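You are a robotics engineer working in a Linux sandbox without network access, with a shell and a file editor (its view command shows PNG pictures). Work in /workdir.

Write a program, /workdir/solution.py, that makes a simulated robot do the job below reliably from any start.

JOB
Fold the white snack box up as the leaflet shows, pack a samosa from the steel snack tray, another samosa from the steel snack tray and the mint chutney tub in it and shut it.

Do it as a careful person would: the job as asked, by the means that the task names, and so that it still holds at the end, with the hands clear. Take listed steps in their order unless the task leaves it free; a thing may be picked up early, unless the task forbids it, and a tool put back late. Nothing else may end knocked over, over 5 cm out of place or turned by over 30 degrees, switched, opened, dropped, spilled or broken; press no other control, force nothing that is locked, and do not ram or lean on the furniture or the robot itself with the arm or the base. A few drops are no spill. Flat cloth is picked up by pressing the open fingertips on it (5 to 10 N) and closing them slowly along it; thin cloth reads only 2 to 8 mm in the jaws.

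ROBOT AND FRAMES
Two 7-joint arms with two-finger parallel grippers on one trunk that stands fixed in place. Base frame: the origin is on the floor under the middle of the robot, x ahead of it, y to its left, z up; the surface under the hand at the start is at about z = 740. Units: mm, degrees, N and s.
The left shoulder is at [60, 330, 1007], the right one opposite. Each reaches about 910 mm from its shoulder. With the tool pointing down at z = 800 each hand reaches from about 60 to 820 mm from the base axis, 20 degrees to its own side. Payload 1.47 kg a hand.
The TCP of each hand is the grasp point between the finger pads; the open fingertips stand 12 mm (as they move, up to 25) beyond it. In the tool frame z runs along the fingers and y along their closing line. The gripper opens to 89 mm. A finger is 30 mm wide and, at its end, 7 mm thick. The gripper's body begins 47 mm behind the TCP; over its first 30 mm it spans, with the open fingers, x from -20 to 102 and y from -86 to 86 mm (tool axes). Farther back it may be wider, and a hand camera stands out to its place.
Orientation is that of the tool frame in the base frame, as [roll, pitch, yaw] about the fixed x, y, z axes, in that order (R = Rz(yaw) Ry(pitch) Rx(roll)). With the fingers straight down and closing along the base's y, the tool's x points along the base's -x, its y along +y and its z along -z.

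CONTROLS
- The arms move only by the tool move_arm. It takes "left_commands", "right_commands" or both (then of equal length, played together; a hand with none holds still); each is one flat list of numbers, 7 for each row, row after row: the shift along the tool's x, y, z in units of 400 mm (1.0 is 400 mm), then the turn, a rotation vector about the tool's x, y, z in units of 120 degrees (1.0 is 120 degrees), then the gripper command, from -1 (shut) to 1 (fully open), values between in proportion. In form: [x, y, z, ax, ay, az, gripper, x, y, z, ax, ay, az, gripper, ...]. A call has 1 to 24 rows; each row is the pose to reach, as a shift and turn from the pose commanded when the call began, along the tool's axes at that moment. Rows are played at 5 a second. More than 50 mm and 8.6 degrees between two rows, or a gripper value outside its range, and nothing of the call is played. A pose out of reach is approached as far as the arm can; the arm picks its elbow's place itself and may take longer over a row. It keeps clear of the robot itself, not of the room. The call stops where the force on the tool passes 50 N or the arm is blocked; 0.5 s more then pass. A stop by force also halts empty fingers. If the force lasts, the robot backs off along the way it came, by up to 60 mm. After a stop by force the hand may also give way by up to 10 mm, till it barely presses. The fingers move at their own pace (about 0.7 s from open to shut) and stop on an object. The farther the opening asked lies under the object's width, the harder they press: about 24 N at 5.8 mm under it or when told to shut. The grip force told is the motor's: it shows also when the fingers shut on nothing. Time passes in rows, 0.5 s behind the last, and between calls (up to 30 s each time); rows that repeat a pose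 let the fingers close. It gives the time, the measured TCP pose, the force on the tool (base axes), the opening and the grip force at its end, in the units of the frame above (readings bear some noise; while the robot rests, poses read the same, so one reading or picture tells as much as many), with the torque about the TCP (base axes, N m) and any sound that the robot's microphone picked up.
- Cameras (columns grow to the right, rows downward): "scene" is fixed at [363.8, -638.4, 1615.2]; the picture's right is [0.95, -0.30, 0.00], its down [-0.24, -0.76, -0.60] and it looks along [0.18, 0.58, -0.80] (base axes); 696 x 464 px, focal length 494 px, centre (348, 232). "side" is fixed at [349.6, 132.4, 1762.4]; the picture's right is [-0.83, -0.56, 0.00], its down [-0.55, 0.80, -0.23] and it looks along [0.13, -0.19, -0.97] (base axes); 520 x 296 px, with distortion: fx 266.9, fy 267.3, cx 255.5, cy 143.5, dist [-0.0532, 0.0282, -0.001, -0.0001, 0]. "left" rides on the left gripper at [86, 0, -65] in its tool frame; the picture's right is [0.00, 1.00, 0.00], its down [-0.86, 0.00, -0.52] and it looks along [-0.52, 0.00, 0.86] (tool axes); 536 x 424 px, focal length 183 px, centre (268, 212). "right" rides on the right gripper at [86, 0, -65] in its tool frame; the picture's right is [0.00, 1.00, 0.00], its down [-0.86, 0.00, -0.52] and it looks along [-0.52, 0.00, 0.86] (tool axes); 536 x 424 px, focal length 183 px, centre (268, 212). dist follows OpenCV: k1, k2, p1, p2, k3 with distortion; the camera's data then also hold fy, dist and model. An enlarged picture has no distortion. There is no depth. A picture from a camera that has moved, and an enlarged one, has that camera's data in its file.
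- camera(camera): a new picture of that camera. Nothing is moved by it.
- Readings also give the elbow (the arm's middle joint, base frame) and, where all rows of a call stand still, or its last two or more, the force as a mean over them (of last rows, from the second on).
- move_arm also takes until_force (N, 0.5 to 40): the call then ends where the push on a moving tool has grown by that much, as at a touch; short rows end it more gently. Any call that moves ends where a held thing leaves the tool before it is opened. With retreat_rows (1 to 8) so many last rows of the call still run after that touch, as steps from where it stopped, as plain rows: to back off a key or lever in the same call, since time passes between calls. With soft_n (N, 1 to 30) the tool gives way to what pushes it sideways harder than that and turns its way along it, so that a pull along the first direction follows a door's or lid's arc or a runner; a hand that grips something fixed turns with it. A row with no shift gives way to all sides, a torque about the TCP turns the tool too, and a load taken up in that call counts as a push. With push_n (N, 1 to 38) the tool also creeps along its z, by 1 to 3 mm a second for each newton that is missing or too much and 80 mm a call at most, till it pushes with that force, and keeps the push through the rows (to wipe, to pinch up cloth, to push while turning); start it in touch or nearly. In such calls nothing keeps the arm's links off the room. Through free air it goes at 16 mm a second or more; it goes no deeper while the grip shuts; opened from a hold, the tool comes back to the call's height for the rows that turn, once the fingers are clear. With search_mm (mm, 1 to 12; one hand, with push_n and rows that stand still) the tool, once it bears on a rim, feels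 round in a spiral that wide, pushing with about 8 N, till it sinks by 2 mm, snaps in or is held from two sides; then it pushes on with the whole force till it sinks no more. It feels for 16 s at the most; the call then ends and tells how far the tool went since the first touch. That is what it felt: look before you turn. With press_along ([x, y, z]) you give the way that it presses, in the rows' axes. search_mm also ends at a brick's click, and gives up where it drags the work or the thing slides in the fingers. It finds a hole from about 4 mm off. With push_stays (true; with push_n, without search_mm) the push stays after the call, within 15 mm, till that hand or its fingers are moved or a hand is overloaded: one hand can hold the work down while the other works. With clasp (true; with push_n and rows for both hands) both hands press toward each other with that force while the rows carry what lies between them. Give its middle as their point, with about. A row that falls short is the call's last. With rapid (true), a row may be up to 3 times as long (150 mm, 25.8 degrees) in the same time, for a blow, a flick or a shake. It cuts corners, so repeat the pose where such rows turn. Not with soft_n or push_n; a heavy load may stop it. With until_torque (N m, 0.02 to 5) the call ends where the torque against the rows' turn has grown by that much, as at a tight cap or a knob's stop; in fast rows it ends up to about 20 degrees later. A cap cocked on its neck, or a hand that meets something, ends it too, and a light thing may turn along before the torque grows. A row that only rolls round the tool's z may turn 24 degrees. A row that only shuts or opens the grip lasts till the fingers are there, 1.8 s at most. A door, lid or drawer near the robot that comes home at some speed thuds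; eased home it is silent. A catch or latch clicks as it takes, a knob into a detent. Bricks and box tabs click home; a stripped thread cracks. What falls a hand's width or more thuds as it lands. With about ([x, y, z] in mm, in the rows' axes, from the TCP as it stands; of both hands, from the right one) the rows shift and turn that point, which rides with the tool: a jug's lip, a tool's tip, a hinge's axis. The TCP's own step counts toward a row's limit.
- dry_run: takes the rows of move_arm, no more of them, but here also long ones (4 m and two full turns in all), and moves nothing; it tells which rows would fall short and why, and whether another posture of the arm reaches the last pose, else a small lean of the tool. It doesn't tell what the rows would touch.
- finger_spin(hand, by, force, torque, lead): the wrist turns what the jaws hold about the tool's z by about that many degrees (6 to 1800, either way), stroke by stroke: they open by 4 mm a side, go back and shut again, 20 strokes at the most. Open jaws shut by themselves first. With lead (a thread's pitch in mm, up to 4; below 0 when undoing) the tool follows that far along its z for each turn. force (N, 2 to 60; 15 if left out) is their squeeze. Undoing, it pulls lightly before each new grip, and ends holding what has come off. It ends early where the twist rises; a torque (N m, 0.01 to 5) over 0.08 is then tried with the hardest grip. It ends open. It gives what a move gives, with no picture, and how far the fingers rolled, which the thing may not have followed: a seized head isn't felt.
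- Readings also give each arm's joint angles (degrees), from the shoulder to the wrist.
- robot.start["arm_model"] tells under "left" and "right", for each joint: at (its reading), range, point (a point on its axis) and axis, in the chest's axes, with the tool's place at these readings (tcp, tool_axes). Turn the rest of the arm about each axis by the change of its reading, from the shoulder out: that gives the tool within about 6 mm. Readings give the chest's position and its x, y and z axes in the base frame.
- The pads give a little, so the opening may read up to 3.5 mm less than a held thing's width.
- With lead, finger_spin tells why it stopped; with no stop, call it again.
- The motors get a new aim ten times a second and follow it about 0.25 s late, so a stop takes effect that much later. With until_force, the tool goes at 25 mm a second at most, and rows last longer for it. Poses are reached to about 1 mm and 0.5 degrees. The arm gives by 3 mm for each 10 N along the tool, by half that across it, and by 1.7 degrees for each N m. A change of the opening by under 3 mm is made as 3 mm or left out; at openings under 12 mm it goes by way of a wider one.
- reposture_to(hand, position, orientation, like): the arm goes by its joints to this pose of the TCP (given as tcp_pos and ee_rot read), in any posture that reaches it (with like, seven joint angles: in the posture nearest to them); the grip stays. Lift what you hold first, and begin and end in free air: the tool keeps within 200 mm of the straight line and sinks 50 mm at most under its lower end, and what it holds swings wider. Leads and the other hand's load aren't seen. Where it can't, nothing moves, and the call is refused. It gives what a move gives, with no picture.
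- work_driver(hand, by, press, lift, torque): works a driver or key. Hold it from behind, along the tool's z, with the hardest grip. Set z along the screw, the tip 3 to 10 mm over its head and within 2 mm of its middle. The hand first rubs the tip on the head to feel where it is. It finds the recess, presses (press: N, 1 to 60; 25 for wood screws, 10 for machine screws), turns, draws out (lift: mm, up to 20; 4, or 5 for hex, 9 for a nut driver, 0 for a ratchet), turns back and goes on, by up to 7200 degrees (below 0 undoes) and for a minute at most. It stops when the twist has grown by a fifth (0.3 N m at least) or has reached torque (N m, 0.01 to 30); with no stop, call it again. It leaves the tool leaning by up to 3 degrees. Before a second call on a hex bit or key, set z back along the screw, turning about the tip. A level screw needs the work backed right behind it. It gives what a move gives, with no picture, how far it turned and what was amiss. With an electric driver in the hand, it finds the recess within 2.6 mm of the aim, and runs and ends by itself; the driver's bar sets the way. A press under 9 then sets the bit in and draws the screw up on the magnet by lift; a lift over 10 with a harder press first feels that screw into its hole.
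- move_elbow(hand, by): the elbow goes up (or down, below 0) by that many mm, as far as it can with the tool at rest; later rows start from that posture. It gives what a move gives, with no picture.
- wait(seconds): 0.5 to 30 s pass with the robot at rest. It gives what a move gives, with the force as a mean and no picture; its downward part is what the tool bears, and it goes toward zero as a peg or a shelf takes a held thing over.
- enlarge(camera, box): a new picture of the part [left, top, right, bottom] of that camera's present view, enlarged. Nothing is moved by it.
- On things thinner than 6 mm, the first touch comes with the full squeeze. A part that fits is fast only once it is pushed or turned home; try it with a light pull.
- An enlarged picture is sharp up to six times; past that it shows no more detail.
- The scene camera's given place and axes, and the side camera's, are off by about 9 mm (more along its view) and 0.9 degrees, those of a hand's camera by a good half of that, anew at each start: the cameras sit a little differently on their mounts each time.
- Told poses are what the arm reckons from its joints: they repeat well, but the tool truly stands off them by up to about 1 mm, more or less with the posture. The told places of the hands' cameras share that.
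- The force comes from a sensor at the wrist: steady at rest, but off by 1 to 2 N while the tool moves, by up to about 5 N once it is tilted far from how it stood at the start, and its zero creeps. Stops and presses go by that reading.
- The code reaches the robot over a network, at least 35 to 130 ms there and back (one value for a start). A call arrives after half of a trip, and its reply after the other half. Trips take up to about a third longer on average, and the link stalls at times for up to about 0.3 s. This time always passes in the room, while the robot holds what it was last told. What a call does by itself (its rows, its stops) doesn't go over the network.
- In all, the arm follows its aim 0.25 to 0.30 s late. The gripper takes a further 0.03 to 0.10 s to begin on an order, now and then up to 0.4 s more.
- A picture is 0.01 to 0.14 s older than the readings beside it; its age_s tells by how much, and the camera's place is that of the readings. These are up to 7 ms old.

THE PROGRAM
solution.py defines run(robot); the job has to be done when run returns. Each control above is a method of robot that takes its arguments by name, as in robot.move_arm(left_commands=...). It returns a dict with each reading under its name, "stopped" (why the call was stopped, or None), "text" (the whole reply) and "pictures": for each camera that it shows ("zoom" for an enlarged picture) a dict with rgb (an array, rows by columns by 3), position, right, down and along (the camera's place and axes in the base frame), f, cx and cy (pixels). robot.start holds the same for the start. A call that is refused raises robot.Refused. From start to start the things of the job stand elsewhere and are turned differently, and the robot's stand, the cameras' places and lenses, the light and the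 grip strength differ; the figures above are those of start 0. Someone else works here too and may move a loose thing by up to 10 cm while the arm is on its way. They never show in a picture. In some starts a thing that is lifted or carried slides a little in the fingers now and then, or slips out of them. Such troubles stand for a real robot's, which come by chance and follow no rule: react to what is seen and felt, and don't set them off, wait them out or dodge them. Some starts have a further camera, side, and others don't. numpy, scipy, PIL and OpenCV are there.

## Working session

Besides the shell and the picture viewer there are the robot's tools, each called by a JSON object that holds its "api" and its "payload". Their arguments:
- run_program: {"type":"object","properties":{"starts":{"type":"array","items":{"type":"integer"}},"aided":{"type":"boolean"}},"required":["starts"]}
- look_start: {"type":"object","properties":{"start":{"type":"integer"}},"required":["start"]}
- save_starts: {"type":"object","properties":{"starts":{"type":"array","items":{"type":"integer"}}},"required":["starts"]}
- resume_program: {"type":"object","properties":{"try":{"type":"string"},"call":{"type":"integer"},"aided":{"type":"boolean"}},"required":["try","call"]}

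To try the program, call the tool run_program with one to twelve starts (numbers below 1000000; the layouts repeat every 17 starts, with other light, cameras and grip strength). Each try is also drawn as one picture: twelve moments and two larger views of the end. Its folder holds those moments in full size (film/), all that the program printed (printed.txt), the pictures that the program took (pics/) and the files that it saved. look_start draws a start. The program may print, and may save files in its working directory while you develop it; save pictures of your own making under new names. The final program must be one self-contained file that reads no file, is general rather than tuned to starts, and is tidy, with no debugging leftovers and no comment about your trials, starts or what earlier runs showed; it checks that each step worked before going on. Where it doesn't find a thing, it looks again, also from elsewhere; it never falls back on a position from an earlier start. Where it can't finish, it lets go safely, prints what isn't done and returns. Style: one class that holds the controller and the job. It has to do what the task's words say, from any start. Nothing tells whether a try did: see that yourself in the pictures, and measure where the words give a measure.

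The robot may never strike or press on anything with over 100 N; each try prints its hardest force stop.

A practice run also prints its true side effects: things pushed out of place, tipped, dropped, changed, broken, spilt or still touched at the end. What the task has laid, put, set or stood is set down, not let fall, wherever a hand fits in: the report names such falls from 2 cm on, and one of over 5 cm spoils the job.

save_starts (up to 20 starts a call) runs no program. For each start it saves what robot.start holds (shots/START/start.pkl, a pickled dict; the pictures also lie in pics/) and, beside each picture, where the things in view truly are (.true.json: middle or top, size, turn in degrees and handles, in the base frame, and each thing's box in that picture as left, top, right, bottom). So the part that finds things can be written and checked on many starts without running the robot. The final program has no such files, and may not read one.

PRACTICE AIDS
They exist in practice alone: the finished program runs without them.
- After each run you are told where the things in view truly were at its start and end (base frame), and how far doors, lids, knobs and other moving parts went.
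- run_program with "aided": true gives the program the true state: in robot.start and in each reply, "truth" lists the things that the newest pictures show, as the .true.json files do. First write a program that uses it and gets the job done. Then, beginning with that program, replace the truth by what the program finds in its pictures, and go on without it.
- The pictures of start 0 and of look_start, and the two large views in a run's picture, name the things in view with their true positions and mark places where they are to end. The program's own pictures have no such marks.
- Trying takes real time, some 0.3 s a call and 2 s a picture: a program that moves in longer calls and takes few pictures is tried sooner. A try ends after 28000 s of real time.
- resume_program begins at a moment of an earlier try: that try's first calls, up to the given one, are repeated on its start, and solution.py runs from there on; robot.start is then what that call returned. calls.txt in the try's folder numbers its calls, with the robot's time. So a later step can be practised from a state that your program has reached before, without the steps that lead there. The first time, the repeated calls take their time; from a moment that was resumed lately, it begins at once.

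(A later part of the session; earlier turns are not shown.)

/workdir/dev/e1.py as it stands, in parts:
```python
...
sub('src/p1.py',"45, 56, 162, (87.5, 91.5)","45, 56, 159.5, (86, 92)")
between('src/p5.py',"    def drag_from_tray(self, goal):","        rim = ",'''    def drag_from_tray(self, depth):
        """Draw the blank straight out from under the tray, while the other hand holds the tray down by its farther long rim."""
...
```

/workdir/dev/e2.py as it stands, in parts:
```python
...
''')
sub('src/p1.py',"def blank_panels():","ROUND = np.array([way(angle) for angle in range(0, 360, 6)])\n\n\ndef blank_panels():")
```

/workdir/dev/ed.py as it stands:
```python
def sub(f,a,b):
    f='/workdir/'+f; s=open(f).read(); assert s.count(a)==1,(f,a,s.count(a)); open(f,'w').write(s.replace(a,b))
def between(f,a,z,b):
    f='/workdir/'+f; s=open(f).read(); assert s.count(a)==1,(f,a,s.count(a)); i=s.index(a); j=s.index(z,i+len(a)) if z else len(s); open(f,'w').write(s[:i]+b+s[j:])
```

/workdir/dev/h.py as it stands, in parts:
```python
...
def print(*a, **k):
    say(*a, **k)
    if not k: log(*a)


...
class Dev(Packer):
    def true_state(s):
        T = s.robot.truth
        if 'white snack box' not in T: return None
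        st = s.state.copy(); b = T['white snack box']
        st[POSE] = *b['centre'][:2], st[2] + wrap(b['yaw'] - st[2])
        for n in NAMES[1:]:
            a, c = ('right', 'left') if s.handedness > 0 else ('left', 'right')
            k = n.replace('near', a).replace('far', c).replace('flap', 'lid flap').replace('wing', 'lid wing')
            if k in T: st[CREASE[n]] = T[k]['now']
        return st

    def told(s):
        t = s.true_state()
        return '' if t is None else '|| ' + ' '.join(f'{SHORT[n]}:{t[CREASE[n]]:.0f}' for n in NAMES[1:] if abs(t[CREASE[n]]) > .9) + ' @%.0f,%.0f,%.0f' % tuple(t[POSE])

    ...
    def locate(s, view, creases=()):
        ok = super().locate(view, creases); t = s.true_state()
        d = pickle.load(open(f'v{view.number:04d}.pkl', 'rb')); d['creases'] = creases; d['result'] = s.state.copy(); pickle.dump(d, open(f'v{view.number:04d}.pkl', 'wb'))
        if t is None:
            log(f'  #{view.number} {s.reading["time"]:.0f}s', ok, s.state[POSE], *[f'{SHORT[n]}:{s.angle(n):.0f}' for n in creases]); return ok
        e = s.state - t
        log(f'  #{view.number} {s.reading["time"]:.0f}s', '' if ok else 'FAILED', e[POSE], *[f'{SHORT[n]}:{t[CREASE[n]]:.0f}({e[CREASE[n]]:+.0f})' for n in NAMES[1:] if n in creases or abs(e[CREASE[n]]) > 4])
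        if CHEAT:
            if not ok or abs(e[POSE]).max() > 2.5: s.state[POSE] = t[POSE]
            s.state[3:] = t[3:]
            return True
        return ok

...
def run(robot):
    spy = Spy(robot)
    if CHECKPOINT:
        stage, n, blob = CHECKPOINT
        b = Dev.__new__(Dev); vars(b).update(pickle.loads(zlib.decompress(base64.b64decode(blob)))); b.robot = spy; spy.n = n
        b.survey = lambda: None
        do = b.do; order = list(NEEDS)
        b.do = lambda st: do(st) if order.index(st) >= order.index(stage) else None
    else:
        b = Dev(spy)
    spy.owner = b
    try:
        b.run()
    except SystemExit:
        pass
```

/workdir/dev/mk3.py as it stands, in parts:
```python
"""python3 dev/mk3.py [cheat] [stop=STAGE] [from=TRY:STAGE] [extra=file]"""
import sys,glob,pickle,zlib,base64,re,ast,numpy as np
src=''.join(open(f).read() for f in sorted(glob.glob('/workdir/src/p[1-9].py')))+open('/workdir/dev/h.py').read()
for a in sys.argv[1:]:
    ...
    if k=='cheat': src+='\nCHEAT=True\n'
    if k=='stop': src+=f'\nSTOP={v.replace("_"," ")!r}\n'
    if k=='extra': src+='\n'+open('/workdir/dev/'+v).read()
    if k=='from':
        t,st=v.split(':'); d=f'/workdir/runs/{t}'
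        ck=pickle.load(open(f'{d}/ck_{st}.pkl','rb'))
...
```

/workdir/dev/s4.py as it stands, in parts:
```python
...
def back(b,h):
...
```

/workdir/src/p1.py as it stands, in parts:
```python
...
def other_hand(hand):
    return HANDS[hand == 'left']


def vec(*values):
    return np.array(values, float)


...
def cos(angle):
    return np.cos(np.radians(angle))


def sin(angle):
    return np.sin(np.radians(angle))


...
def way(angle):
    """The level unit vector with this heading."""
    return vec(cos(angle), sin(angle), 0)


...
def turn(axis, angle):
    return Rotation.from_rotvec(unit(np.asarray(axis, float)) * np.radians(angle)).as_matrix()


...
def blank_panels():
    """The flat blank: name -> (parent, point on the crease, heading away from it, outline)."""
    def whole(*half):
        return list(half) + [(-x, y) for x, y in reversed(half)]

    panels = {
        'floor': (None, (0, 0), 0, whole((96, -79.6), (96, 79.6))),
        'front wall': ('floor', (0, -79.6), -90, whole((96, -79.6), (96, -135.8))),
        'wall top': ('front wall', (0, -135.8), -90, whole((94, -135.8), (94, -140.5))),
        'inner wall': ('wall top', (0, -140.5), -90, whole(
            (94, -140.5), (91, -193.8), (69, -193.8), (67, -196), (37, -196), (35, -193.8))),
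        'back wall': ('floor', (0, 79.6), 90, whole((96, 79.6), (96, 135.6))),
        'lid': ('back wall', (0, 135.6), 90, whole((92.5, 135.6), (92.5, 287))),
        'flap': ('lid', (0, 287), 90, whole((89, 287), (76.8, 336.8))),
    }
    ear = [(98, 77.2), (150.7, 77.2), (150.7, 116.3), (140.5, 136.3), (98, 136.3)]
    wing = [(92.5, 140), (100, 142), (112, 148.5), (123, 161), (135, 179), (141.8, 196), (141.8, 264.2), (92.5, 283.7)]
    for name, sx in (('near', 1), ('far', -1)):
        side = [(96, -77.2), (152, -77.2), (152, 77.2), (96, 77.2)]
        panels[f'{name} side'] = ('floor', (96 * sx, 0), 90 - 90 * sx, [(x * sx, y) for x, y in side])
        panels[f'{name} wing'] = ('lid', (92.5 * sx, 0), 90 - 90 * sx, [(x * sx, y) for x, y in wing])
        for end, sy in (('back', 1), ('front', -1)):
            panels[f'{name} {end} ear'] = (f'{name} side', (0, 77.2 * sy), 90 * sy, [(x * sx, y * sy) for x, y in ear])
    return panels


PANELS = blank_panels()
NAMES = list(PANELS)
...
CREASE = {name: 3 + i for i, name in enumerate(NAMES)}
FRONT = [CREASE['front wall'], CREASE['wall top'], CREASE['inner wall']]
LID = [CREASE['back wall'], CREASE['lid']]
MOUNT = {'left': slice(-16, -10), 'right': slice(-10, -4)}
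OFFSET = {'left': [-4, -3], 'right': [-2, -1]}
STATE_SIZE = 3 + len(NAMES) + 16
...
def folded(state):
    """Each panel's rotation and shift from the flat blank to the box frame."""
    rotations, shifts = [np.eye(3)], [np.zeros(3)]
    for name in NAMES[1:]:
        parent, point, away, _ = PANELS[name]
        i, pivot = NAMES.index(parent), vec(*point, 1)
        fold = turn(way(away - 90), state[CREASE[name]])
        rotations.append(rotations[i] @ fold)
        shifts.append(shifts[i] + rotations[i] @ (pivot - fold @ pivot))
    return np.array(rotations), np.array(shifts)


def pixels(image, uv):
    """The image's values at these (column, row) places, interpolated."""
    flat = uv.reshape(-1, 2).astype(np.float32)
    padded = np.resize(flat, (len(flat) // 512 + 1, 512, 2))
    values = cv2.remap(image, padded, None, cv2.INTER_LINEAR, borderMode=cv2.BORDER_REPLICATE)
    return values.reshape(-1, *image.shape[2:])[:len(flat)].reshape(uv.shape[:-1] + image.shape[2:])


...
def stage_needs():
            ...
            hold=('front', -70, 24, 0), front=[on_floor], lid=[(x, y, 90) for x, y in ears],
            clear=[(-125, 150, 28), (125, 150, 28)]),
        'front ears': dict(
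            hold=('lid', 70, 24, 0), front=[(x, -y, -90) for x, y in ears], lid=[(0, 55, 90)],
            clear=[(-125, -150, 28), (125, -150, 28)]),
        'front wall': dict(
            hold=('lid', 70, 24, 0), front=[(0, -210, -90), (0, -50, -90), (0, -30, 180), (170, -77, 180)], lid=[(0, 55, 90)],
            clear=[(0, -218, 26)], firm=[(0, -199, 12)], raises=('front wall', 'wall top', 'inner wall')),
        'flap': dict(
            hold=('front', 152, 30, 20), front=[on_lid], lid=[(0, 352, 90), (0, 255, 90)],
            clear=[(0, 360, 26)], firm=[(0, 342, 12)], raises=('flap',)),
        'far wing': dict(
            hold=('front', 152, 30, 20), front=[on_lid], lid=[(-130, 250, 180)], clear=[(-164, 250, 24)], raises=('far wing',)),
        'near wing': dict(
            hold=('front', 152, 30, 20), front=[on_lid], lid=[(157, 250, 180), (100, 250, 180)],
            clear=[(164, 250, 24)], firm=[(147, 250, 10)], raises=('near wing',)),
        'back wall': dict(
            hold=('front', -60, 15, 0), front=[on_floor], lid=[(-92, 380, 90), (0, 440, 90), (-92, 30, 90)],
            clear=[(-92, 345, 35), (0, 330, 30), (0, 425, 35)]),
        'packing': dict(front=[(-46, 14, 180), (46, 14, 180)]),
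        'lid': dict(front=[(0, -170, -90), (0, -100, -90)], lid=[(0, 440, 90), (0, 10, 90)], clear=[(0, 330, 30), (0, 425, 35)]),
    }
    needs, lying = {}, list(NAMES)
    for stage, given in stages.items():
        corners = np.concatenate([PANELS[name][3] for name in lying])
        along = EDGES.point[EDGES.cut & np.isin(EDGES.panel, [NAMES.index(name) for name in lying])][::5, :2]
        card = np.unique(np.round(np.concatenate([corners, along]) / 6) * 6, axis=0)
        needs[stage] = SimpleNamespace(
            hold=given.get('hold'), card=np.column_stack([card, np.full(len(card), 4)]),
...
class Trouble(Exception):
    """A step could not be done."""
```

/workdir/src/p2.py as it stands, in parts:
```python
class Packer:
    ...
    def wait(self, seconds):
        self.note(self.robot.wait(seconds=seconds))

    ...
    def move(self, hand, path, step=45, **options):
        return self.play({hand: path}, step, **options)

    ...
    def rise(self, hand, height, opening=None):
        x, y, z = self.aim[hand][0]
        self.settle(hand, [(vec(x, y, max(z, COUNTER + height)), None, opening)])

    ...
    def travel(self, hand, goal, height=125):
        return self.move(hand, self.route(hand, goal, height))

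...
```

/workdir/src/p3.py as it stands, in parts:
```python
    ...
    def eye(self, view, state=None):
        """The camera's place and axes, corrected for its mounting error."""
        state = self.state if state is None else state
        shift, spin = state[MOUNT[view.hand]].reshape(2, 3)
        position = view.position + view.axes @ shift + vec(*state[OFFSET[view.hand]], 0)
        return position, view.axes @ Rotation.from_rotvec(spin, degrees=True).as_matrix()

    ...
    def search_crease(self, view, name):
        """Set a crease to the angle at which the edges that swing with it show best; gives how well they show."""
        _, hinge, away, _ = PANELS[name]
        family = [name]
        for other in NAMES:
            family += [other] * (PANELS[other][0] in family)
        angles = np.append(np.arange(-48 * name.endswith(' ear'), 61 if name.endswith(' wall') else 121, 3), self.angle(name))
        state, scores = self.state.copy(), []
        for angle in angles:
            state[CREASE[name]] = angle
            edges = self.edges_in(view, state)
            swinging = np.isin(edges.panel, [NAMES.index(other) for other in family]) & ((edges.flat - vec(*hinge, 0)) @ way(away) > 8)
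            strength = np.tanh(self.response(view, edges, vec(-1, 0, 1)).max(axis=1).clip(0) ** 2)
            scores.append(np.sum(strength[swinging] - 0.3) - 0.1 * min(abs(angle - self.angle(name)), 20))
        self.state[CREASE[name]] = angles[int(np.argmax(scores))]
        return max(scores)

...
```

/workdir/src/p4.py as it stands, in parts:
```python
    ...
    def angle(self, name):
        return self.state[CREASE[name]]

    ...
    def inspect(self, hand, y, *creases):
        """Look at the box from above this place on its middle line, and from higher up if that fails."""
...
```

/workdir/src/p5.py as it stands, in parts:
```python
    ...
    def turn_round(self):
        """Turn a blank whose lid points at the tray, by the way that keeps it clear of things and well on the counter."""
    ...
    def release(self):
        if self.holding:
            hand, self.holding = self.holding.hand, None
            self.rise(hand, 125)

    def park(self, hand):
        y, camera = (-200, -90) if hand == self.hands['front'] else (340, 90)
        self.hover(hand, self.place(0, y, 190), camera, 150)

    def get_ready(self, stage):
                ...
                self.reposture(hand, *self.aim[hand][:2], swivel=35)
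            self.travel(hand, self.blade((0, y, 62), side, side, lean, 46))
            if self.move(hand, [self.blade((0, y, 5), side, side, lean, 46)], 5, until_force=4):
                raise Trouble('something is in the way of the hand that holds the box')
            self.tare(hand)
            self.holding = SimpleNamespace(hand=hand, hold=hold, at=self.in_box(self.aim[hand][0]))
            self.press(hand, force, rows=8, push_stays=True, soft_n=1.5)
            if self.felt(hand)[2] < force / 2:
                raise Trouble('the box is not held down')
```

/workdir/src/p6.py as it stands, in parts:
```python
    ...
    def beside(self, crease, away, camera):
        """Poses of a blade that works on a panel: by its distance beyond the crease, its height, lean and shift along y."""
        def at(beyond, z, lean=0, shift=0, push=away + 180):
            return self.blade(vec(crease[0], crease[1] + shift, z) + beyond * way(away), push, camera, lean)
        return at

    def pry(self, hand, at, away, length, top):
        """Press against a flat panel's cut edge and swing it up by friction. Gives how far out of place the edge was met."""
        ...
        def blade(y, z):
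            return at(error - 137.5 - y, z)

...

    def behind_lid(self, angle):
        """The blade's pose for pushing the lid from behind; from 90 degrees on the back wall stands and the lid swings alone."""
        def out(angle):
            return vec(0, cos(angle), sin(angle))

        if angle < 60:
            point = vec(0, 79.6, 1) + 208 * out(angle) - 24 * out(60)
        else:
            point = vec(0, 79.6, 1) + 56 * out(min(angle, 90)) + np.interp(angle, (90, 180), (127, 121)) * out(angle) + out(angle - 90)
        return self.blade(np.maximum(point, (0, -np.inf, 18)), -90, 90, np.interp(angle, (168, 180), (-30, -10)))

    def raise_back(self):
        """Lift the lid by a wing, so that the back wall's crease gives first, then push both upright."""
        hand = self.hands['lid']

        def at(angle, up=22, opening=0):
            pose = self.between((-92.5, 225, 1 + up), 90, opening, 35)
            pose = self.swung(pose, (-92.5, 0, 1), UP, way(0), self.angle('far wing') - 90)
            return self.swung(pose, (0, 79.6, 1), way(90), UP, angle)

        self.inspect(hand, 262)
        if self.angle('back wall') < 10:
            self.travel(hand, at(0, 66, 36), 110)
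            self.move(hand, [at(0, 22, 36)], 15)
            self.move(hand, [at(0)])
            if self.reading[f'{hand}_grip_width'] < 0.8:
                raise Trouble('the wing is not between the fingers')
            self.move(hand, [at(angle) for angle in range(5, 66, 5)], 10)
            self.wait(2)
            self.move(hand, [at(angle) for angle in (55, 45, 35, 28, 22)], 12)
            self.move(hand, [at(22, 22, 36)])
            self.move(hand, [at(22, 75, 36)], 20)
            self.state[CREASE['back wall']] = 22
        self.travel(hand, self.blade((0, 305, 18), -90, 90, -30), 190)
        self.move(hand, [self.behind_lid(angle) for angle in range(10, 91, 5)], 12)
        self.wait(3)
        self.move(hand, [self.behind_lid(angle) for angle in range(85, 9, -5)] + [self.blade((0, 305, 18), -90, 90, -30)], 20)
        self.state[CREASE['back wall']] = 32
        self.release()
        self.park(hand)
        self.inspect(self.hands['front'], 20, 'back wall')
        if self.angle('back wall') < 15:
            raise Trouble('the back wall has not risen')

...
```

```bash
cd /workdir; cat runs/089_start59/log.txt; ls start0/pics shots | head -40; ls v | head -50
```

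```text
== packing call 263 t 560 || front:90 top:90 inn:89 back:31 flap:86 NS:90 NW:96 NBE:89 NFE:86 FS:89 FW:94 FBE:89 FFE:88 @423,-156,181
  #266 564s  [ 0.3 -0.3 -0.3] top:90(+5) NBE:89(-4)
start || front:90 top:90 inn:89 back:31 flap:86 NS:90 NW:96 NBE:89 NFE:86 FS:89 FW:96 FBE:89 FFE:86 @423,-156,181 tilt 0 [423.0, -156.0, 741.0] F [0.2 0.2 0. ]
45 || front:90 top:90 inn:89 back:28 flap:86 NS:90 NW:96 NBE:89 NFE:86 FS:89 FW:96 FBE:89 FFE:86 @423,-156,181 tilt 0 [423.0, -156.0, 741.0] F [ 0.3  0.3 -0.4]
35 || front:90 top:90 inn:89 back:26 lid:-1 flap:86 NS:90 NW:96 NBE:89 NFE:86 FS:89 FW:96 FBE:89 FFE:86 @423,-156,181 tilt 3 [423.0, -156.0, 745.0] F [ 0.2  0.3 -0.3]
25 || front:90 top:90 inn:89 back:26 lid:-1 flap:86 NS:90 NW:96 NBE:89 NFE:86 FS:89 FW:96 FBE:89 FFE:86 @423,-157,181 tilt 8 [423.0, -157.0, 753.0] F [ 0.2  0.2 -0.3]
15 || front:90 top:90 inn:89 back:26 lid:-1 flap:86 NS:90 NW:96 NBE:89 NFE:86 FS:89 FW:96 FBE:89 FFE:86 @423,-160,181 tilt 18 [423.0, -160.0, 766.0] F [ 0.5  0.4 -0.3]
8 || front:90 top:90 inn:89 back:26 lid:-1 flap:86 NS:90 NW:96 NBE:89 NFE:86 FS:89 FW:96 FBE:89 FFE:86 @423,-164,181 tilt 25 [423.0, -164.0, 775.0] F [ 0.3  0.  -0.4]
4 || front:90 top:90 inn:89 back:26 flap:86 NS:90 NW:96 NBE:89 NFE:86 FS:89 FW:96 FBE:89 FFE:86 @423,-164,181 tilt 25 [423.0, -164.0, 775.0] F [ 0.2  0.1 -0.3]
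pressed || front:90 top:90 inn:89 back:26 flap:86 NS:90 NW:96 NBE:88 NFE:86 FS:89 FW:96 FBE:89 FFE:86 @423,-165,181 tilt 26 [423.0, -165.0, 776.0] F [-0.7  1.9 28.3]
held || front:90 top:90 inn:89 back:26 flap:86 NS:90 NW:96 NBE:88 NFE:86 FS:89 FW:96 FBE:89 FFE:86 @424,-165,181 tilt 26 [424.0, -165.0, 776.0] F [-1.   2.2 29.2]
held || front:90 top:90 inn:89 back:26 flap:86 NS:90 NW:96 NBE:88 NFE:86 FS:89 FW:96 FBE:88 FFE:86 @424,-165,181 tilt 26 [424.0, -165.0, 776.0] F [-0.8  1.9 29.1]
released || front:90 top:90 inn:89 back:26 flap:85 NS:90 NW:96 NBE:88 NFE:86 FS:89 FW:96 FBE:88 FFE:86 @422,-161,180 tilt 25 [422.0, -161.0, 775.0] F [ 0.2  0.2 -0.5]
later || front:90 top:90 inn:89 back:26 flap:85 NS:90 NW:96 NBE:88 NFE:86 FS:89 FW:96 FBE:88 FFE:86 @422,-161,180 tilt 25 [422.0, -161.0, 775.0] F [ 0.2  0.1 -0.5]
shots:
0
1
10
11
12
13
14
15
16
2
3
4
5
6
7
8
9

start0/pics:
000_left.json
000_left.png
000_right.json
000_right.png
000_scene.json
000_scene.png
000_side.json
000_side.png
a.png
b.png
scenes0.png
scenes1.png
scenes2.png
top0.png
top1.png
```

View /workdir/runs/089_start59/film.png

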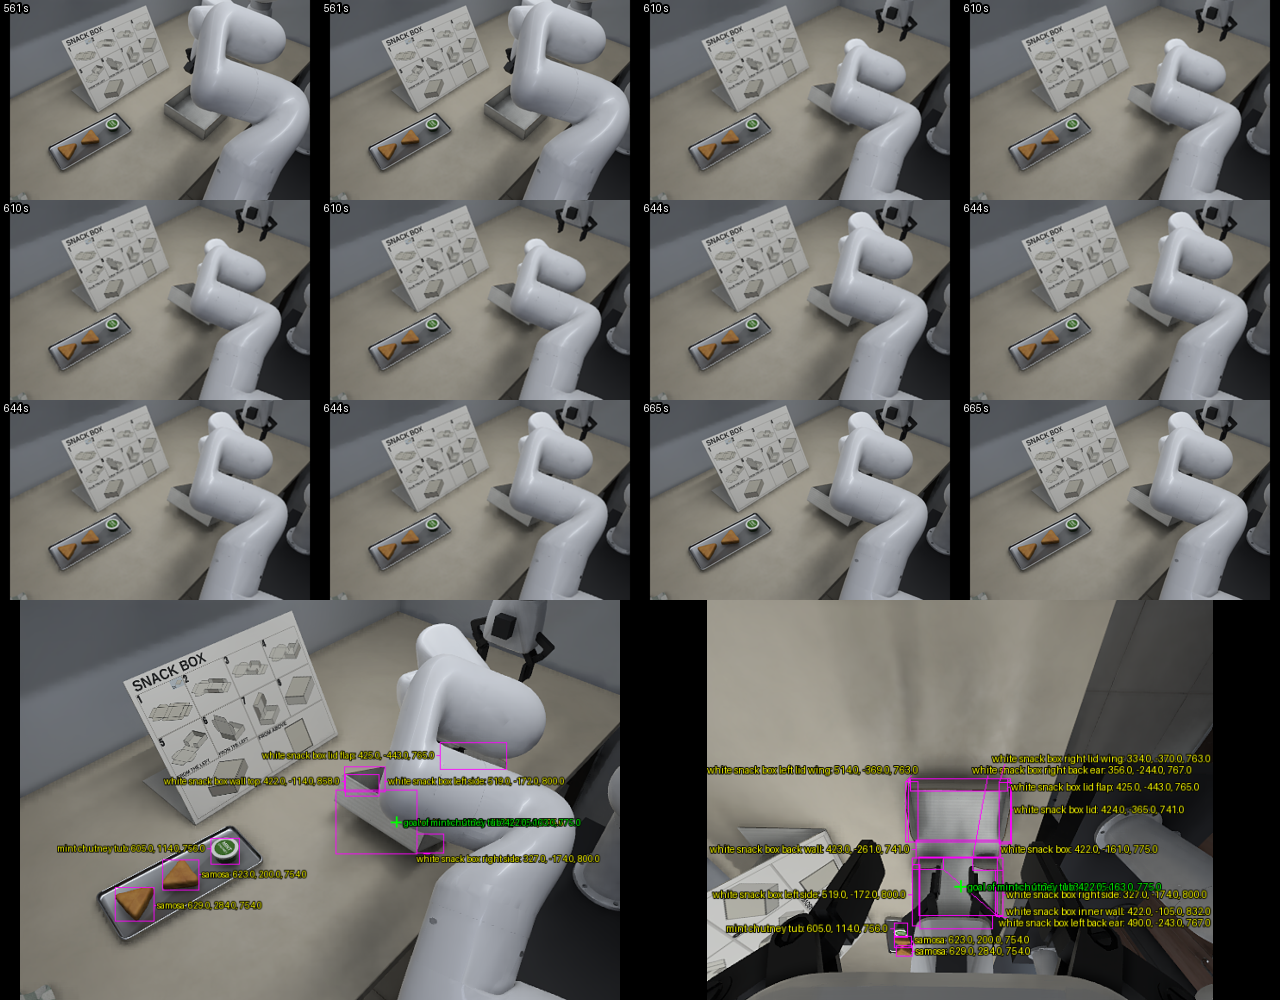

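```bash
cd /workdir; ls pics | head; ls runs | head -12; ls runs/002*/pics | head -30; find . -iname '*leaf*' | head
```

```text
002_start2
003_start16
004_start16
005_start16
006_start16
007_start2
008_start6
009_start6
010_start6
011_start6
012_start16
013_start16
000_left.json
000_left.png
000_right.json
000_right.png
000_scene.json
000_scene.png
000_side.json
000_side.png
001_zoom.json
001_zoom.png
002_zoom.json
002_zoom.png
003_zoom.json
003_zoom.png
004_zoom.json
004_zoom.png
005_zoom.json
005_zoom.png
006_zoom.json
006_zoom.png
007_zoom.json
007_zoom.png
008_zoom.json
008_zoom.png
```

```bash
cd /workdir; python3 - <<'E'
from PIL import Image
import glob
fs=sorted(glob.glob('runs/002*/pics/*_zoom.png'))
ims=[Image.open(f) for f in fs]
print([i.size for i in ims])
W=Image.new('RGB',(1600,1200))
for k,i in enumerate(ims[:8]):
    i=i.copy(); i.thumbnail((533,400)); W.paste(i,((k%3)*533,(k//3)*400))
W.save('v/leaf_all.png')
E
```

```text
[(696, 464), (696, 464), (696, 464), (696, 464), (696, 464), (696, 464), (696, 464), (696, 464)]
```

View /workdir/v/leaf_all.png

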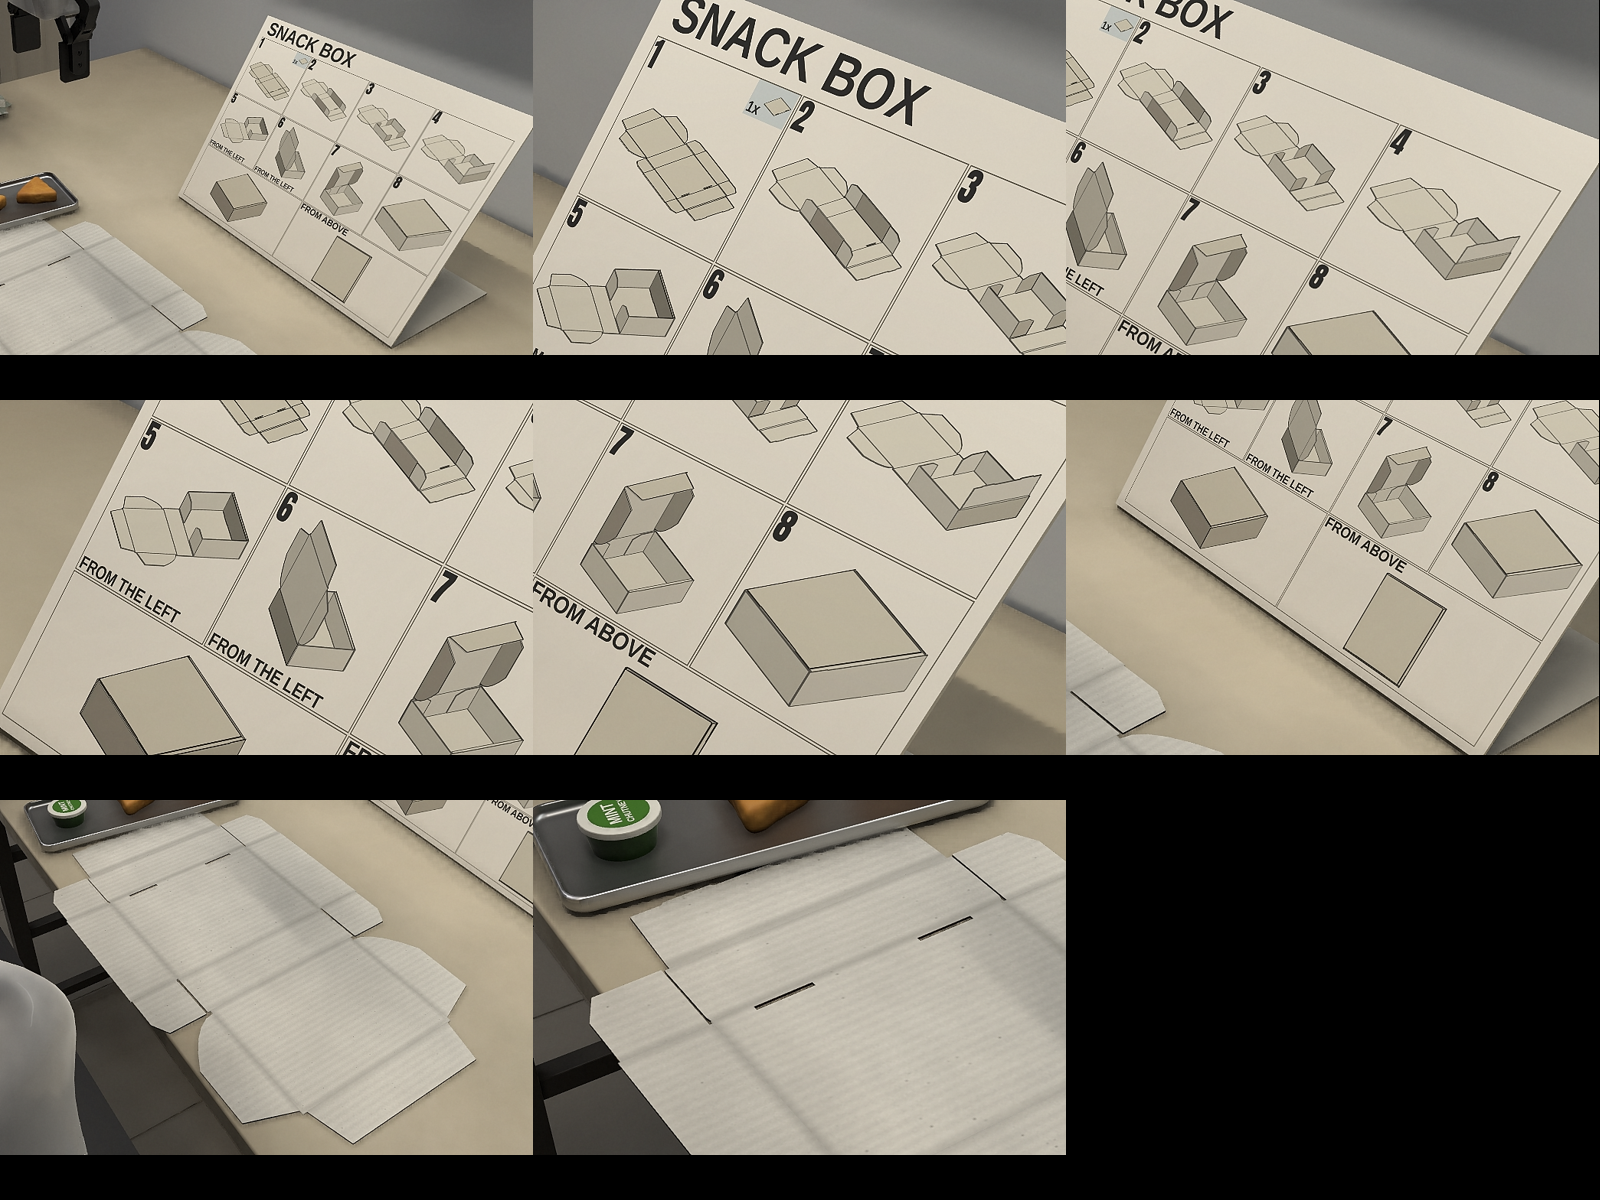

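```bash
cd /workdir; ls runs | tail -42 | tr '\n' ' '; echo; for d in runs/074_start59; do grep -E 'raise_back|swing_lid|shut' $d/trace.txt | sed 's/front:90 top:9. inn:.. //; s/NS:.*@/@/' | cut -c1-230; done; grep -l raise_back runs/0[78]*/trace.txt | tr '\n' ' '
```

```text
072_start5 073_start34 073_start35 073_start36 073_start39 073_start41 073_start43 073_start44 073_start45 073_start47 074_start52 074_start54 074_start56 074_start57 074_start59 074_start60 074_start62 074_start65 075_start102 075_start104 075_start106 075_start109 075_start112 075_start114 075_start115 075_start117 075_start118 076_start106 076_start112 077_start106 078_start106 079_start106 080_start106 081_start106 082_start106 083_start106 084_start112 085_start106 086_start106 087_start106 088_start59 089_start59 
243 515s raise_back>inspect>hover>settle move_arm | l [ -1.3 -43.4   1.7] F[ 0.7 -0.7 14.5] w47.6/3 j[-31. 123.] | r [  0.9 261.6 138. ] F[ 0.2 -0.  -0.4] w88.7/0 j[ 1. 76.] || flap:86 @423,-156,180
244 0s raise_back>inspect>photograph camera
245 518s raise_back>travel move_arm | l [ -0.4 -42.5   1.7] F[ 0.6 -0.8 14.3] w47.6/3 j[-31. 123.] | r [-86.1 225.4  66.7] F[ 0.1 -0.  -0.1] w36.0/0 j[-5. 35.] || flap:86 @423,-156,180
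246 519s raise_back move_arm | l [ -0.4 -42.5   1.7] F[ 0.6 -0.9 14.4] w47.6/3 j[-31. 123.] | r [-91.  225.1  23.8] F[ 0.1 -0.1  0. ] w36.0/0 j[-4. 31.] || flap:86 @423,-156,180
247 520s raise_back move_arm | l [ -0.5 -42.4   1.7] F[ 0.3 -0.6 14.1] w47.3/3 j[-31. 123.] | r [-90.6 224.9  22.5] F[ 0.7 -0.6 -0.2] w2.0/23 j[-4. 31.] || flap:86 @423,-156,181
248 523s raise_back move_arm | l [ -0.8 -42.    1.7] F[ 0.1  0.4 15.2] w47.6/3 j[-31. 123.] | r [-90.7 190.7  97.5] F[ 1.6 -0.4 -3. ] w2.0/24 j[-5. 80.] || flap:86 @424,-157,181
249 526s raise_back move_arm | l [ -1.  -41.8   2. ] F[ 0.3 -0.1 15.5] w47.6/3 j[-31. 123.] | r [-90.6 122.3 142.7] F[ 1.8 -0.  -4.5] w2.0/23 j[  6. 126.] || back:66 lid:-1 flap:86 @424,-157,181
250 529s raise_back>wait wait | l [ -1.1 -41.8   2.1] F[ 0.4 -0.2 15.5] w47.6/3 j[-31. 123.] | r [-90.8 122.3 142.8] F[ 0.6 -0.1 -4.4] w2.0/23 j[  6. 126.] || back:66 lid:-1 flap:86 @424,-157,181
251 532s raise_back move_arm | l [ -0.8 -41.8   1.7] F[ 0.3 -0.1 15.3] w47.6/3 j[-31. 123.] | r [-90.9 206.1  77.3] F[-1.6 -0.8 -0.7] w2.0/23 j[-6. 59.] || back:66 lid:-3 flap:86 @424,-157,181
252 534s raise_back move_arm | l [ -0.8 -41.8   1.7] F[ 0.2 -0.  15. ] w47.6/3 j[-31. 123.] | r [-90.7 206.1  76.5] F[-0.2 -0.3 -0.5] w36.0/0 j[-6. 59.] || back:66 lid:-2 flap:86 @424,-157,181
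253 535s raise_back move_arm | l [ -0.8 -41.8   1.7] F[ 0.   0.1 14.6] w47.6/3 j[-31. 123.] | r [-84.3 187.1 124.9] F[ 0.3 -0.1 -0.7] w36.0/0 j[-5. 66.] || back:66 lid:-2 flap:86 @424,-157,181
254 538s raise_back>travel move_arm | l [ -0.8 -41.8   1.7] F[ 0.5 -0.3 15.4] w47.6/4 j[-31. 123.] | r [ -0.8 318.   10.2] F[ 0.4 -0.  -0.2] w16.0/0 j[-18.  28.] || back:66 lid:-2 flap:86 @424,-157,181
255 542s raise_back move_arm | l [ -0.8 -41.8   1.7] F[ 0.3  0.1 15. ] w47.6/3 j[-31. 123.] | r [ -0.3 221.2 126.3] F[-0.1  0.5 -0.7] w16.0/0 j[-15.  48.] || back:66 lid:4 flap:86 @424,-157,181
256 546s raise_back move_arm | l [ -0.8 -41.8   1.7] F[ 0.2 -0.  14.9] w47.6/3 j[-31. 123.] | r [ -0.6  94.  177.2] F[ 0.4  0.5 -0.4] w16.0/0 j[-4. 66.] || back:66 lid:8 flap:86 @424,-157,181
257 550s raise_back>wait wait | l [ -0.8 -41.8   1.7] F[ 0.1 -0.  14.9] w47.6/4 j[-31. 123.] | r [ -0.3  94.3 177.3] F[ 0.1  0.6 -0.1] w16.0/0 j[-4. 66.] || back:66 lid:8 flap:86 @424,-157,181
258 554s raise_back move_arm | l [ -0.7 -41.8   1.7] F[ 0.3 -0.3 15.1] w47.6/3 j[-31. 123.] | r [ -0.9 318.4  11.1] F[ 0.5  0.2 -0.5] w16.0/0 j[-18.  28.] || back:66 flap:86 @424,-157,181
259 555s raise_back>release>rise>settle move_arm | l [  3.1 -45.4  66.7] F[ 0.5 -0.2 -0.8] w46.9/0 j[-34. 126.] || back:66 flap:86 @423,-156,181 STOP stopped in row 3 (left hand): the held thing left the tool; the commanded pose i
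260 556s raise_back>release>rise>settle move_arm | l [  0.3 -42.8 101.4] F[ 0.3  0.1 -0.6] w46.9/0 j[-35. 127.] || back:66 flap:86 @423,-156,181
261 559s raise_back>park>hover>settle move_arm | r [ -0.3 340.4 178.4] F[-0.  -0.4 -0.4] w88.7/0 j[-12.  67.] || back:31 flap:86 @423,-156,181
262 560s raise_back>inspect>hover>settle move_arm | l [ -0.5  19.7 178.2] F[ 0.2  0.2 -0.7] w88.7/0 j[-34. 133.] || back:31 flap:86 @423,-156,181
263 0s raise_back>inspect>photograph camera
339 692s shut>swing_lid>travel move_arm | l [  -0.1 -114.6   69.7] F[-0.3  0.4 -0.5] w39.4/0 j[-43.  96.] || back:31 flap:86 @424,-153,181
340 0s shut>swing_lid>still_there>photograph camera
341 694s shut>swing_lid move_arm | l [   0.1 -114.4   35.1] F[ 0.1  0.3 -0.5] w39.4/0 j[-39.  90.] || back:31 flap:86 @424,-153,181
342 696s shut>swing_lid move_arm | l [  0.3 -95.5  34.7] F[ 0.1  0.3 -0.7] w39.4/0 j[-39.  92.] || back:31 flap:86 @424,-154,181
343 699s shut>swing_lid>travel move_arm | r [ -0.6 316.7  10.1] F[0.1 0.2 0.2] w15.6/0 j[-18.  28.] || back:31 flap:86 @424,-154,181
344 704s shut>swing_lid move_arm | r [ -0.4 206.4 137.7] F[ 0.   0.6 -0.2] w15.6/0 j[-14.  51.] || back:31 lid:2 flap:86 @424,-154,181
345 708s shut>swing_lid move_arm | r [ -0.7  -8.6 121.7] F[ 0.2  0.6 -0.1] w15.6/0 j[ 6. 70.] || back:90 lid:54 flap:86 @423,-153,180
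346 710s shut>swing_lid move_arm | l [   0.8 -129.9   79.1] F[ 0.2  0.3 -1.1] w39.4/0 j[-46.  97.] || back:90 lid:54 flap:86 @423,-153,180
347 711s shut>swing_lid move_arm | l [   0.4 -129.9   79.1] F[ 0.1  0.3 -0.8] w39.4/0 j[-46.  97.] | r [ -0.5 -14.3 112.6] F[-0.2  0.3  0.6] w15.6/0 j[ 6. 69.] || back:90 lid:59 flap:86 @423,-153,180
348 712s shut>swing_lid move_arm | l [   0.4 -129.8   79.2] F[ 0.2  0.3 -0.9] w39.4/0 j[-46.  97.] | r [ -1.  -21.3  97.8] F[-0.1  0.6  0.2] w15.6/0 j[ 7. 68.] || back:90 lid:70 flap:86 @423,-153,180
349 715s shut>swing_lid move_arm | l [  0.4 -80.   78.9] F[ 0.3 -0.4 -0.8] w39.4/0 j[-44. 100.] | r [ -1.  -21.1  98.1] F[0.3 0.4 0.4] w15.6/0 j[ 7. 68.] || back:90 lid:70 flap:108 @423,-153,180
350 716s shut>swing_lid move_arm | l [  0.1 -82.4  69.1] F[ 0.4 -0.3 -1.3] w39.4/0 j[-42.  99.] | r [ -1.1 -23.8  89.7] F[0.  0.6 1.5] w15.6/0 j[ 7. 67.] || back:90 lid:75 flap:108 @423,-153,180
351 717s shut>swing_lid move_arm | l [  0.4 -85.1  60.8] F[ 0.4 -0.  -1.2] w39.4/0 j[-42.  97.] | r [ -1.  -25.6  80.9] F[-0.8  0.6  1.2] w15.6/0 j[ 7. 65.] || back:90 lid:80 flap:104 @423,-153,180
352 719s shut>swing_lid move_arm | l [   0.8 -184.9   85. ] F[ 0.3  0.4 -0.9] w39.4/0 j[-50.  96.] || back:90 lid:81 flap:97 @423,-153,180
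353 721s shut move_arm | r [ -1.4 -27.4  57.2] F[-0.3 -0.2  1.3] w15.6/0 j[ 12. 102.] || back:90 lid:92 flap:88 @423,-153,180
354 722s shut>press move_arm | r [ -1.5 -27.6  57. ] F[0.1 1.4 4.5] w15.6/0 j[ 12. 102.] || back:90 lid:92 flap:88 @423,-153,180
355 724s shut>press move_arm | r [ -1.6 -27.6  56.8] F[2.1 2.7 9.2] w15.6/0 j[ 12. 102.] || back:90 lid:92 flap:88 @423,-153,180
356 726s shut>press move_arm | r [ -2.3 -27.8  56.5] F[ 5.7  3.8 17.8] w16.3/2 j[ 12. 102.] || back:90 lid:92 flap:88 @424,-153,180
357 732s shut>wait wait | l [   1.  -184.5   85.2] F[ 0.3  0.4 -0.9] w39.4/0 j[-50.  96.] | r [ -2.7 -28.2  56.5] F[ 4.6  3.  17.1] w16.3/2 j[ 12. 102.] || back:90 lid:92 flap:88 @424,-153,180
358 735s shut move_arm | r [  1.3  -1.5 121.8] F[ 0.5 -0.   0. ] w15.6/0 j[ 6. 69.] || back:88 lid:92 flap:88 @421,-152,181
359 738s shut>park>hover>settle move_arm | r [  0.4 340.  165.9] F[-0.4 -0.5 -0.1] w88.7/0 j[-7. 66.] || back:88 lid:92 flap:88 @421,-152,181
360 739s shut>park>hover>settle move_arm | r [  0.2 339.8 177.7] F[-0.  -0.1 -0.5] w88.7/0 j[-7. 67.] || back:88 lid:92 flap:88 @421,-152,181
361 747s shut>wait wait | l [   0.7 -184.5   85.1] F[ 0.2  0.3 -0.9] w39.4/0 j[-50.  96.] | r [ -0.  339.8 177.8] F[-0.2 -0.2 -0.6] w88.7/0 j[-7. 67.] || back:88 lid:92 flap:88 @421,-152,181
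362 749s shut>hover>settle move_arm | l [   0.  -130.3  177.6] F[ 0.4  0.4 -0.6] w88.7/0 j[-52. 126.] || back:88 lid:92 flap:88 @421,-152,181
363 0s shut>photograph camera
runs/070_start10/trace.txt runs/070_start12/trace.txt runs/070_start13/trace.txt runs/070_start14/trace.txt runs/070_start15/trace.txt runs/070_start16/trace.txt runs/070_start2/trace.txt runs/070_start6/trace.txt runs/073_start34/trace.txt runs/073_start36/trace.txt runs/073_start41/trace.txt runs/073_start44/trace.txt runs/073_start45/trace.txt runs/073_start47/trace.txt runs/074_start52/trace.txt runs/074_start54/trace.txt runs/074_start56/trace.txt runs/074_start57/trace.txt runs/074_start59/trace.txt runs/074_start60/trace.txt runs/074_start62/trace.txt runs/074_start65/trace.txt 
```

```bash
cd /workdir; diff <(sed -n '/def raise_back/,/def swing_lid/p' dev/final_v1.py) <(sed -n '/def raise_back/,/def swing_lid/p' src/p6.py); cat dev/summ.py; for d in runs/074_*; do echo $d $(grep -E 'move by' $d/log.txt | wc -l) $(grep -E '^== (front wall|flap|back wall|packing|lid)' $d/log.txt | sed 's/== //; s/ t .*@/@/' | tr '\n' ';'); done
```

```text
import sys,glob,re,os,numpy as np
for run in sorted(sum((glob.glob('/workdir/runs/'+p) for p in sys.argv[1:]),[])):
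    T=open(run+'/trace.txt').read().splitlines(); L=open(run+'/log.txt').read()
    def n(p): return sum(bool(re.search(p,l)) for l in T)
    F=[(max([np.linalg.norm([float(x) for x in f.split()]) for f in re.findall(r'F\[([^\]]*)\]',l)] or [0]),l.split()[2]) for l in T]
    def mf(p): return max([max([np.linalg.norm([float(x) for x in f.split()]) for f in re.findall(r'F\[([^\]]*)\]',l)] or [0]) for l in T if re.search(p,l)] or [0])
    err=np.array([[float(x) for x in m.split()] for m in re.findall(r'^  #\d+ \d+s +\[([^\]]*)\]',L,re.M)] or [[0,0,0]])
    ang=[f'{a}:{b}({c})' for a,b,c in re.findall(r' (NS|FS|NW|FW|flap):(\d+)\(([-+]\d+)\)',L) if int(b)>5]
    print(os.path.basename(run)[4:],'drags',n(r'drag>travel'),'pull',n('pull>travel'),'pry',n(r'pry>press'),'bends',n(r' fold>travel'),'ears',n('turn_ear>travel'),'lock',n('lock_front>press'),'picks',n(r'pick>') or n(r'set_down')//2,'looks',n('reach_for>photograph'),
      'Fswing %.0f'%mf(r'swing_lid '),'FAILED',L.count('FAILED'),'maxerr',abs(err).max(axis=0),'heard',sorted(set(re.findall(r'heard: ?([a-z, ]*)',' '.join(T)))),' '.join(ang))
runs/074_start52 4 front wall call 145@440,-240,189;flap call 207@488,-194,161;back wall call 274@511,-118,161;packing call 303@508,-114,161;lid call 374@510,-112,161;
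runs/074_start54 1 front wall call 143@397,-187,184;flap call 185@398,-188,184;back wall call 245@398,-191,184;packing call 275@394,-184,185;lid call 349@394,-182,185;
runs/074_start56 1 front wall call 205@520,-104,552;flap call 247@521,-105,552;back wall call 306@522,-108,552;packing call 335@519,-104,553;lid call 404@520,-103,553;
runs/074_start57 1 front wall call 138@537,-73,187;flap call 181@539,-74,187;back wall call 244@539,-76,187;packing call 273@535,-72,187;lid call 343@534,-69,187;
runs/074_start59 1 front wall call 129@425,-157,180;flap call 171@426,-158,180;back wall call 234@426,-161,180;packing call 263@423,-156,181;lid call 335@424,-153,181;
runs/074_start60 3 front wall call 172@527,-146,194;flap call 215@527,-147,194;back wall call 282@496,-116,194;packing call 311@493,-111,194;lid call 381@493,-109,194;
runs/074_start62 3 front wall call 173@426,-225,184;flap call 235@449,-225,155;back wall call 303@473,-158,172;packing call 332@470,-153,172;lid call 404@470,-150,172;
runs/074_start65 2 front wall call 144@480,-107,175;flap call 187@480,-108,175;back wall call 247@481,-111,175;packing call 276@478,-106,176;lid call 339@479,-105,176;
```

```bash
cd /workdir; cp -r src src_v2; python3 - <<'E'
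import sys; sys.path.insert(0,'dev')
from ed import *
sub('src/p1.py','''    """The flat blank: name -> (parent, point on the crease, heading away from it, outline)."""
''','''    """The flat blank: name -> (parent, point on the crease, heading away from it, outline).

    The floor and the back wall both count from the counter, since either may lie on it while the other is tipped up.
    """
''')
sub('src/p1.py',"'floor': (None, (0, 0), 0, whole","'floor': (None, (0, 79.6), -90, whole")
sub('src/p1.py',"'back wall': ('floor', (0, 79.6), 90,","'back wall': (None, (0, 79.6), 90,")
between('src/p1.py','    rotations, shifts = [np.eye(3)], [np.zeros(3)]','\n\ndef pixels','''    rotations, shifts = {None: np.eye(3)}, {None: np.zeros(3)}
    for name, (parent, point, away, _) in PANELS.items():
        pivot, fold = vec(*point, 1), turn(way(away - 90), state[CREASE[name]])
        rotations[name] = rotations[parent] @ fold
        shifts[name] = shifts[parent] + rotations[parent] @ (pivot - fold @ pivot)
    return np.array([rotations[name] for name in NAMES]), np.array([shifts[name] for name in NAMES])
''')
sub('src/p1.py',"LID = [CREASE['back wall'], CREASE['lid']]\n","LID = [CREASE['back wall'], CREASE['lid']]\nTIP = [CREASE['floor'], CREASE['back wall']]\n")
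between('src/p1.py',"        'back wall': dict(\n","        'packing'","")
sub('src/p1.py',"        'flap': dict(\n","""        'back wall': dict(
            hold=('front', -55, 24, 0), front=[on_floor], lid=[(0, 435, 90), (0, 210, 90)],
            clear=[(0, 365, 30)], firm=[(0, 342, 12)]),
        'flap': dict(
""")
sub('src/p3.py',"61 if name.endswith(' wall') else 121","61 if name.endswith((' wall', 'floor')) else 121")
between('src/p6.py',"    def behind_lid(self, angle):","    def swing_lid",'''    def behind_lid(self, angle):
        """The blade's pose for pushing the lid from behind; from 90 degrees on the back wall stands and the lid swings alone."""
        def out(angle):
            return vec(0, cos(angle), sin(angle))

        length = 208 if self.angle('flap') > 45 else 257
        lean = np.interp(angle, (10, 40, 168, 180), (-15, -30, -30, -10))
        if angle <= 0:
            point = vec(0, length + 97, 18)
        elif angle < 60:
            point = vec(0, 79.6, 1) + length * out(angle) - 24 * out(90 + lean)
        else:
            beyond = length - np.interp(angle, (90, 180), (81, 87))
            point = vec(0, 79.6, 1) + 56 * out(min(angle, 90)) + beyond * out(angle) + out(angle - 90)
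        return self.blade(point, -90, 90, lean)

    def raise_back(self):
        """Pry the flat lid up by its flap's edge, and push it from behind till the back wall stands. It sinks part way back."""
        hand = self.hands['lid']
        self.inspect(hand, 262)
        if self.angle('back wall') < 8:
            self.pry(hand, self.beside((0, 79.6), 90, 90), 90, 257, 40)
            self.state[CREASE['back wall']] = 12
            self.move(hand, [self.behind_lid(0)], 8)
        else:
            self.travel(hand, self.behind_lid(0), 190)
        angles = [*range(10, 91, 5), 95]
        self.move(hand, [self.behind_lid(angle) for angle in angles], 12)
        self.wait(3)
        self.move(hand, [self.behind_lid(angle) for angle in angles[::-1] + [0]], 20)
        self.state[CREASE['back wall']] = 32
        self.release()
        self.park(hand)
        self.inspect(self.hands['front'], 20, 'back wall')
        if self.angle('back wall') < 20:
            raise Trouble('the back wall has not risen')

''')
sub('src/p6.py',"self.travel(hand, self.blade((0, 305, 18), -90, 90, -30), 190)","self.travel(hand, self.behind_lid(0), 190)")
sub('src/p5.py','''    def park(self, hand):''','''    def set_upright(self):
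        """Pinning the raised lid down tips the box up behind it; press its floor back onto the counter."""
        hand = self.hands['front']
        self.park(other_hand(hand))
        self.travel(hand, self.blade((0, -10, 75), -90, -90, -20, 46), 160)
        self.move(hand, [self.blade((0, -10, 1), -90, -90, -20, 46)], 5, until_force=4)
        self.rise(hand, 125)
        self.state[TIP] = 0, self.angle('floor') + 5
        self.inspect(hand, 20, 'back wall')

    def park(self, hand):''')
sub('src/p5.py',"        self.release()\n        self.turn_round()\n","        self.release()\n        if self.angle('floor') > 0:\n            self.set_upright()\n        self.turn_round()\n")
sub('src/p5.py',"""                raise Trouble('the box is not held down')
""","""                raise Trouble('the box is not held down')
            if y > 80:
                self.state[TIP] = self.angle('back wall') - 5, 0
                self.inspect(self.hands['lid'], 262, 'floor')
""")
# harness
sub('dev/h.py',"""        return st

    def told""","""        tilt = b.get('tilt') or 0
        if tilt > 6:
            st[CREASE['floor']] = tilt; st[CREASE['back wall']] -= tilt
            st[:2] -= way(st[2] + 90)[:2] * 79.6 * (1 - cos(tilt))
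        else:
            st[CREASE['floor']] = 0
        return st

    def told""")
sub('dev/h.py',"""for n in NAMES[1:] if abs(t[CREASE[n]]) > .9)""","""for n in NAMES if abs(t[CREASE[n]]) > .9)""")
sub('dev/h.py',"""for n in NAMES[1:] if n in creases or""","""for n in NAMES if n in creases or""")
sub('dev/h.py',"b.robot = spy; spy.n = n","b.robot = spy; spy.n = n; b.arms_met = getattr(b, 'arms_met', False)")
sub('dev/mk3.py',"t,st=v.split(':');","t,st,*at=v.split(':');")
sub('dev/mk3.py',"src+=f'\\nCHECKPOINT=({st!r}","st=(at or [st])[0].replace('_',' '); src+=f'\\nCHECKPOINT=({st!r}")
E
python3 dev/mk3.py from=074_start59:flap:back_wall stop=far_wing
```

```text
resume 074_start59 call 171
```

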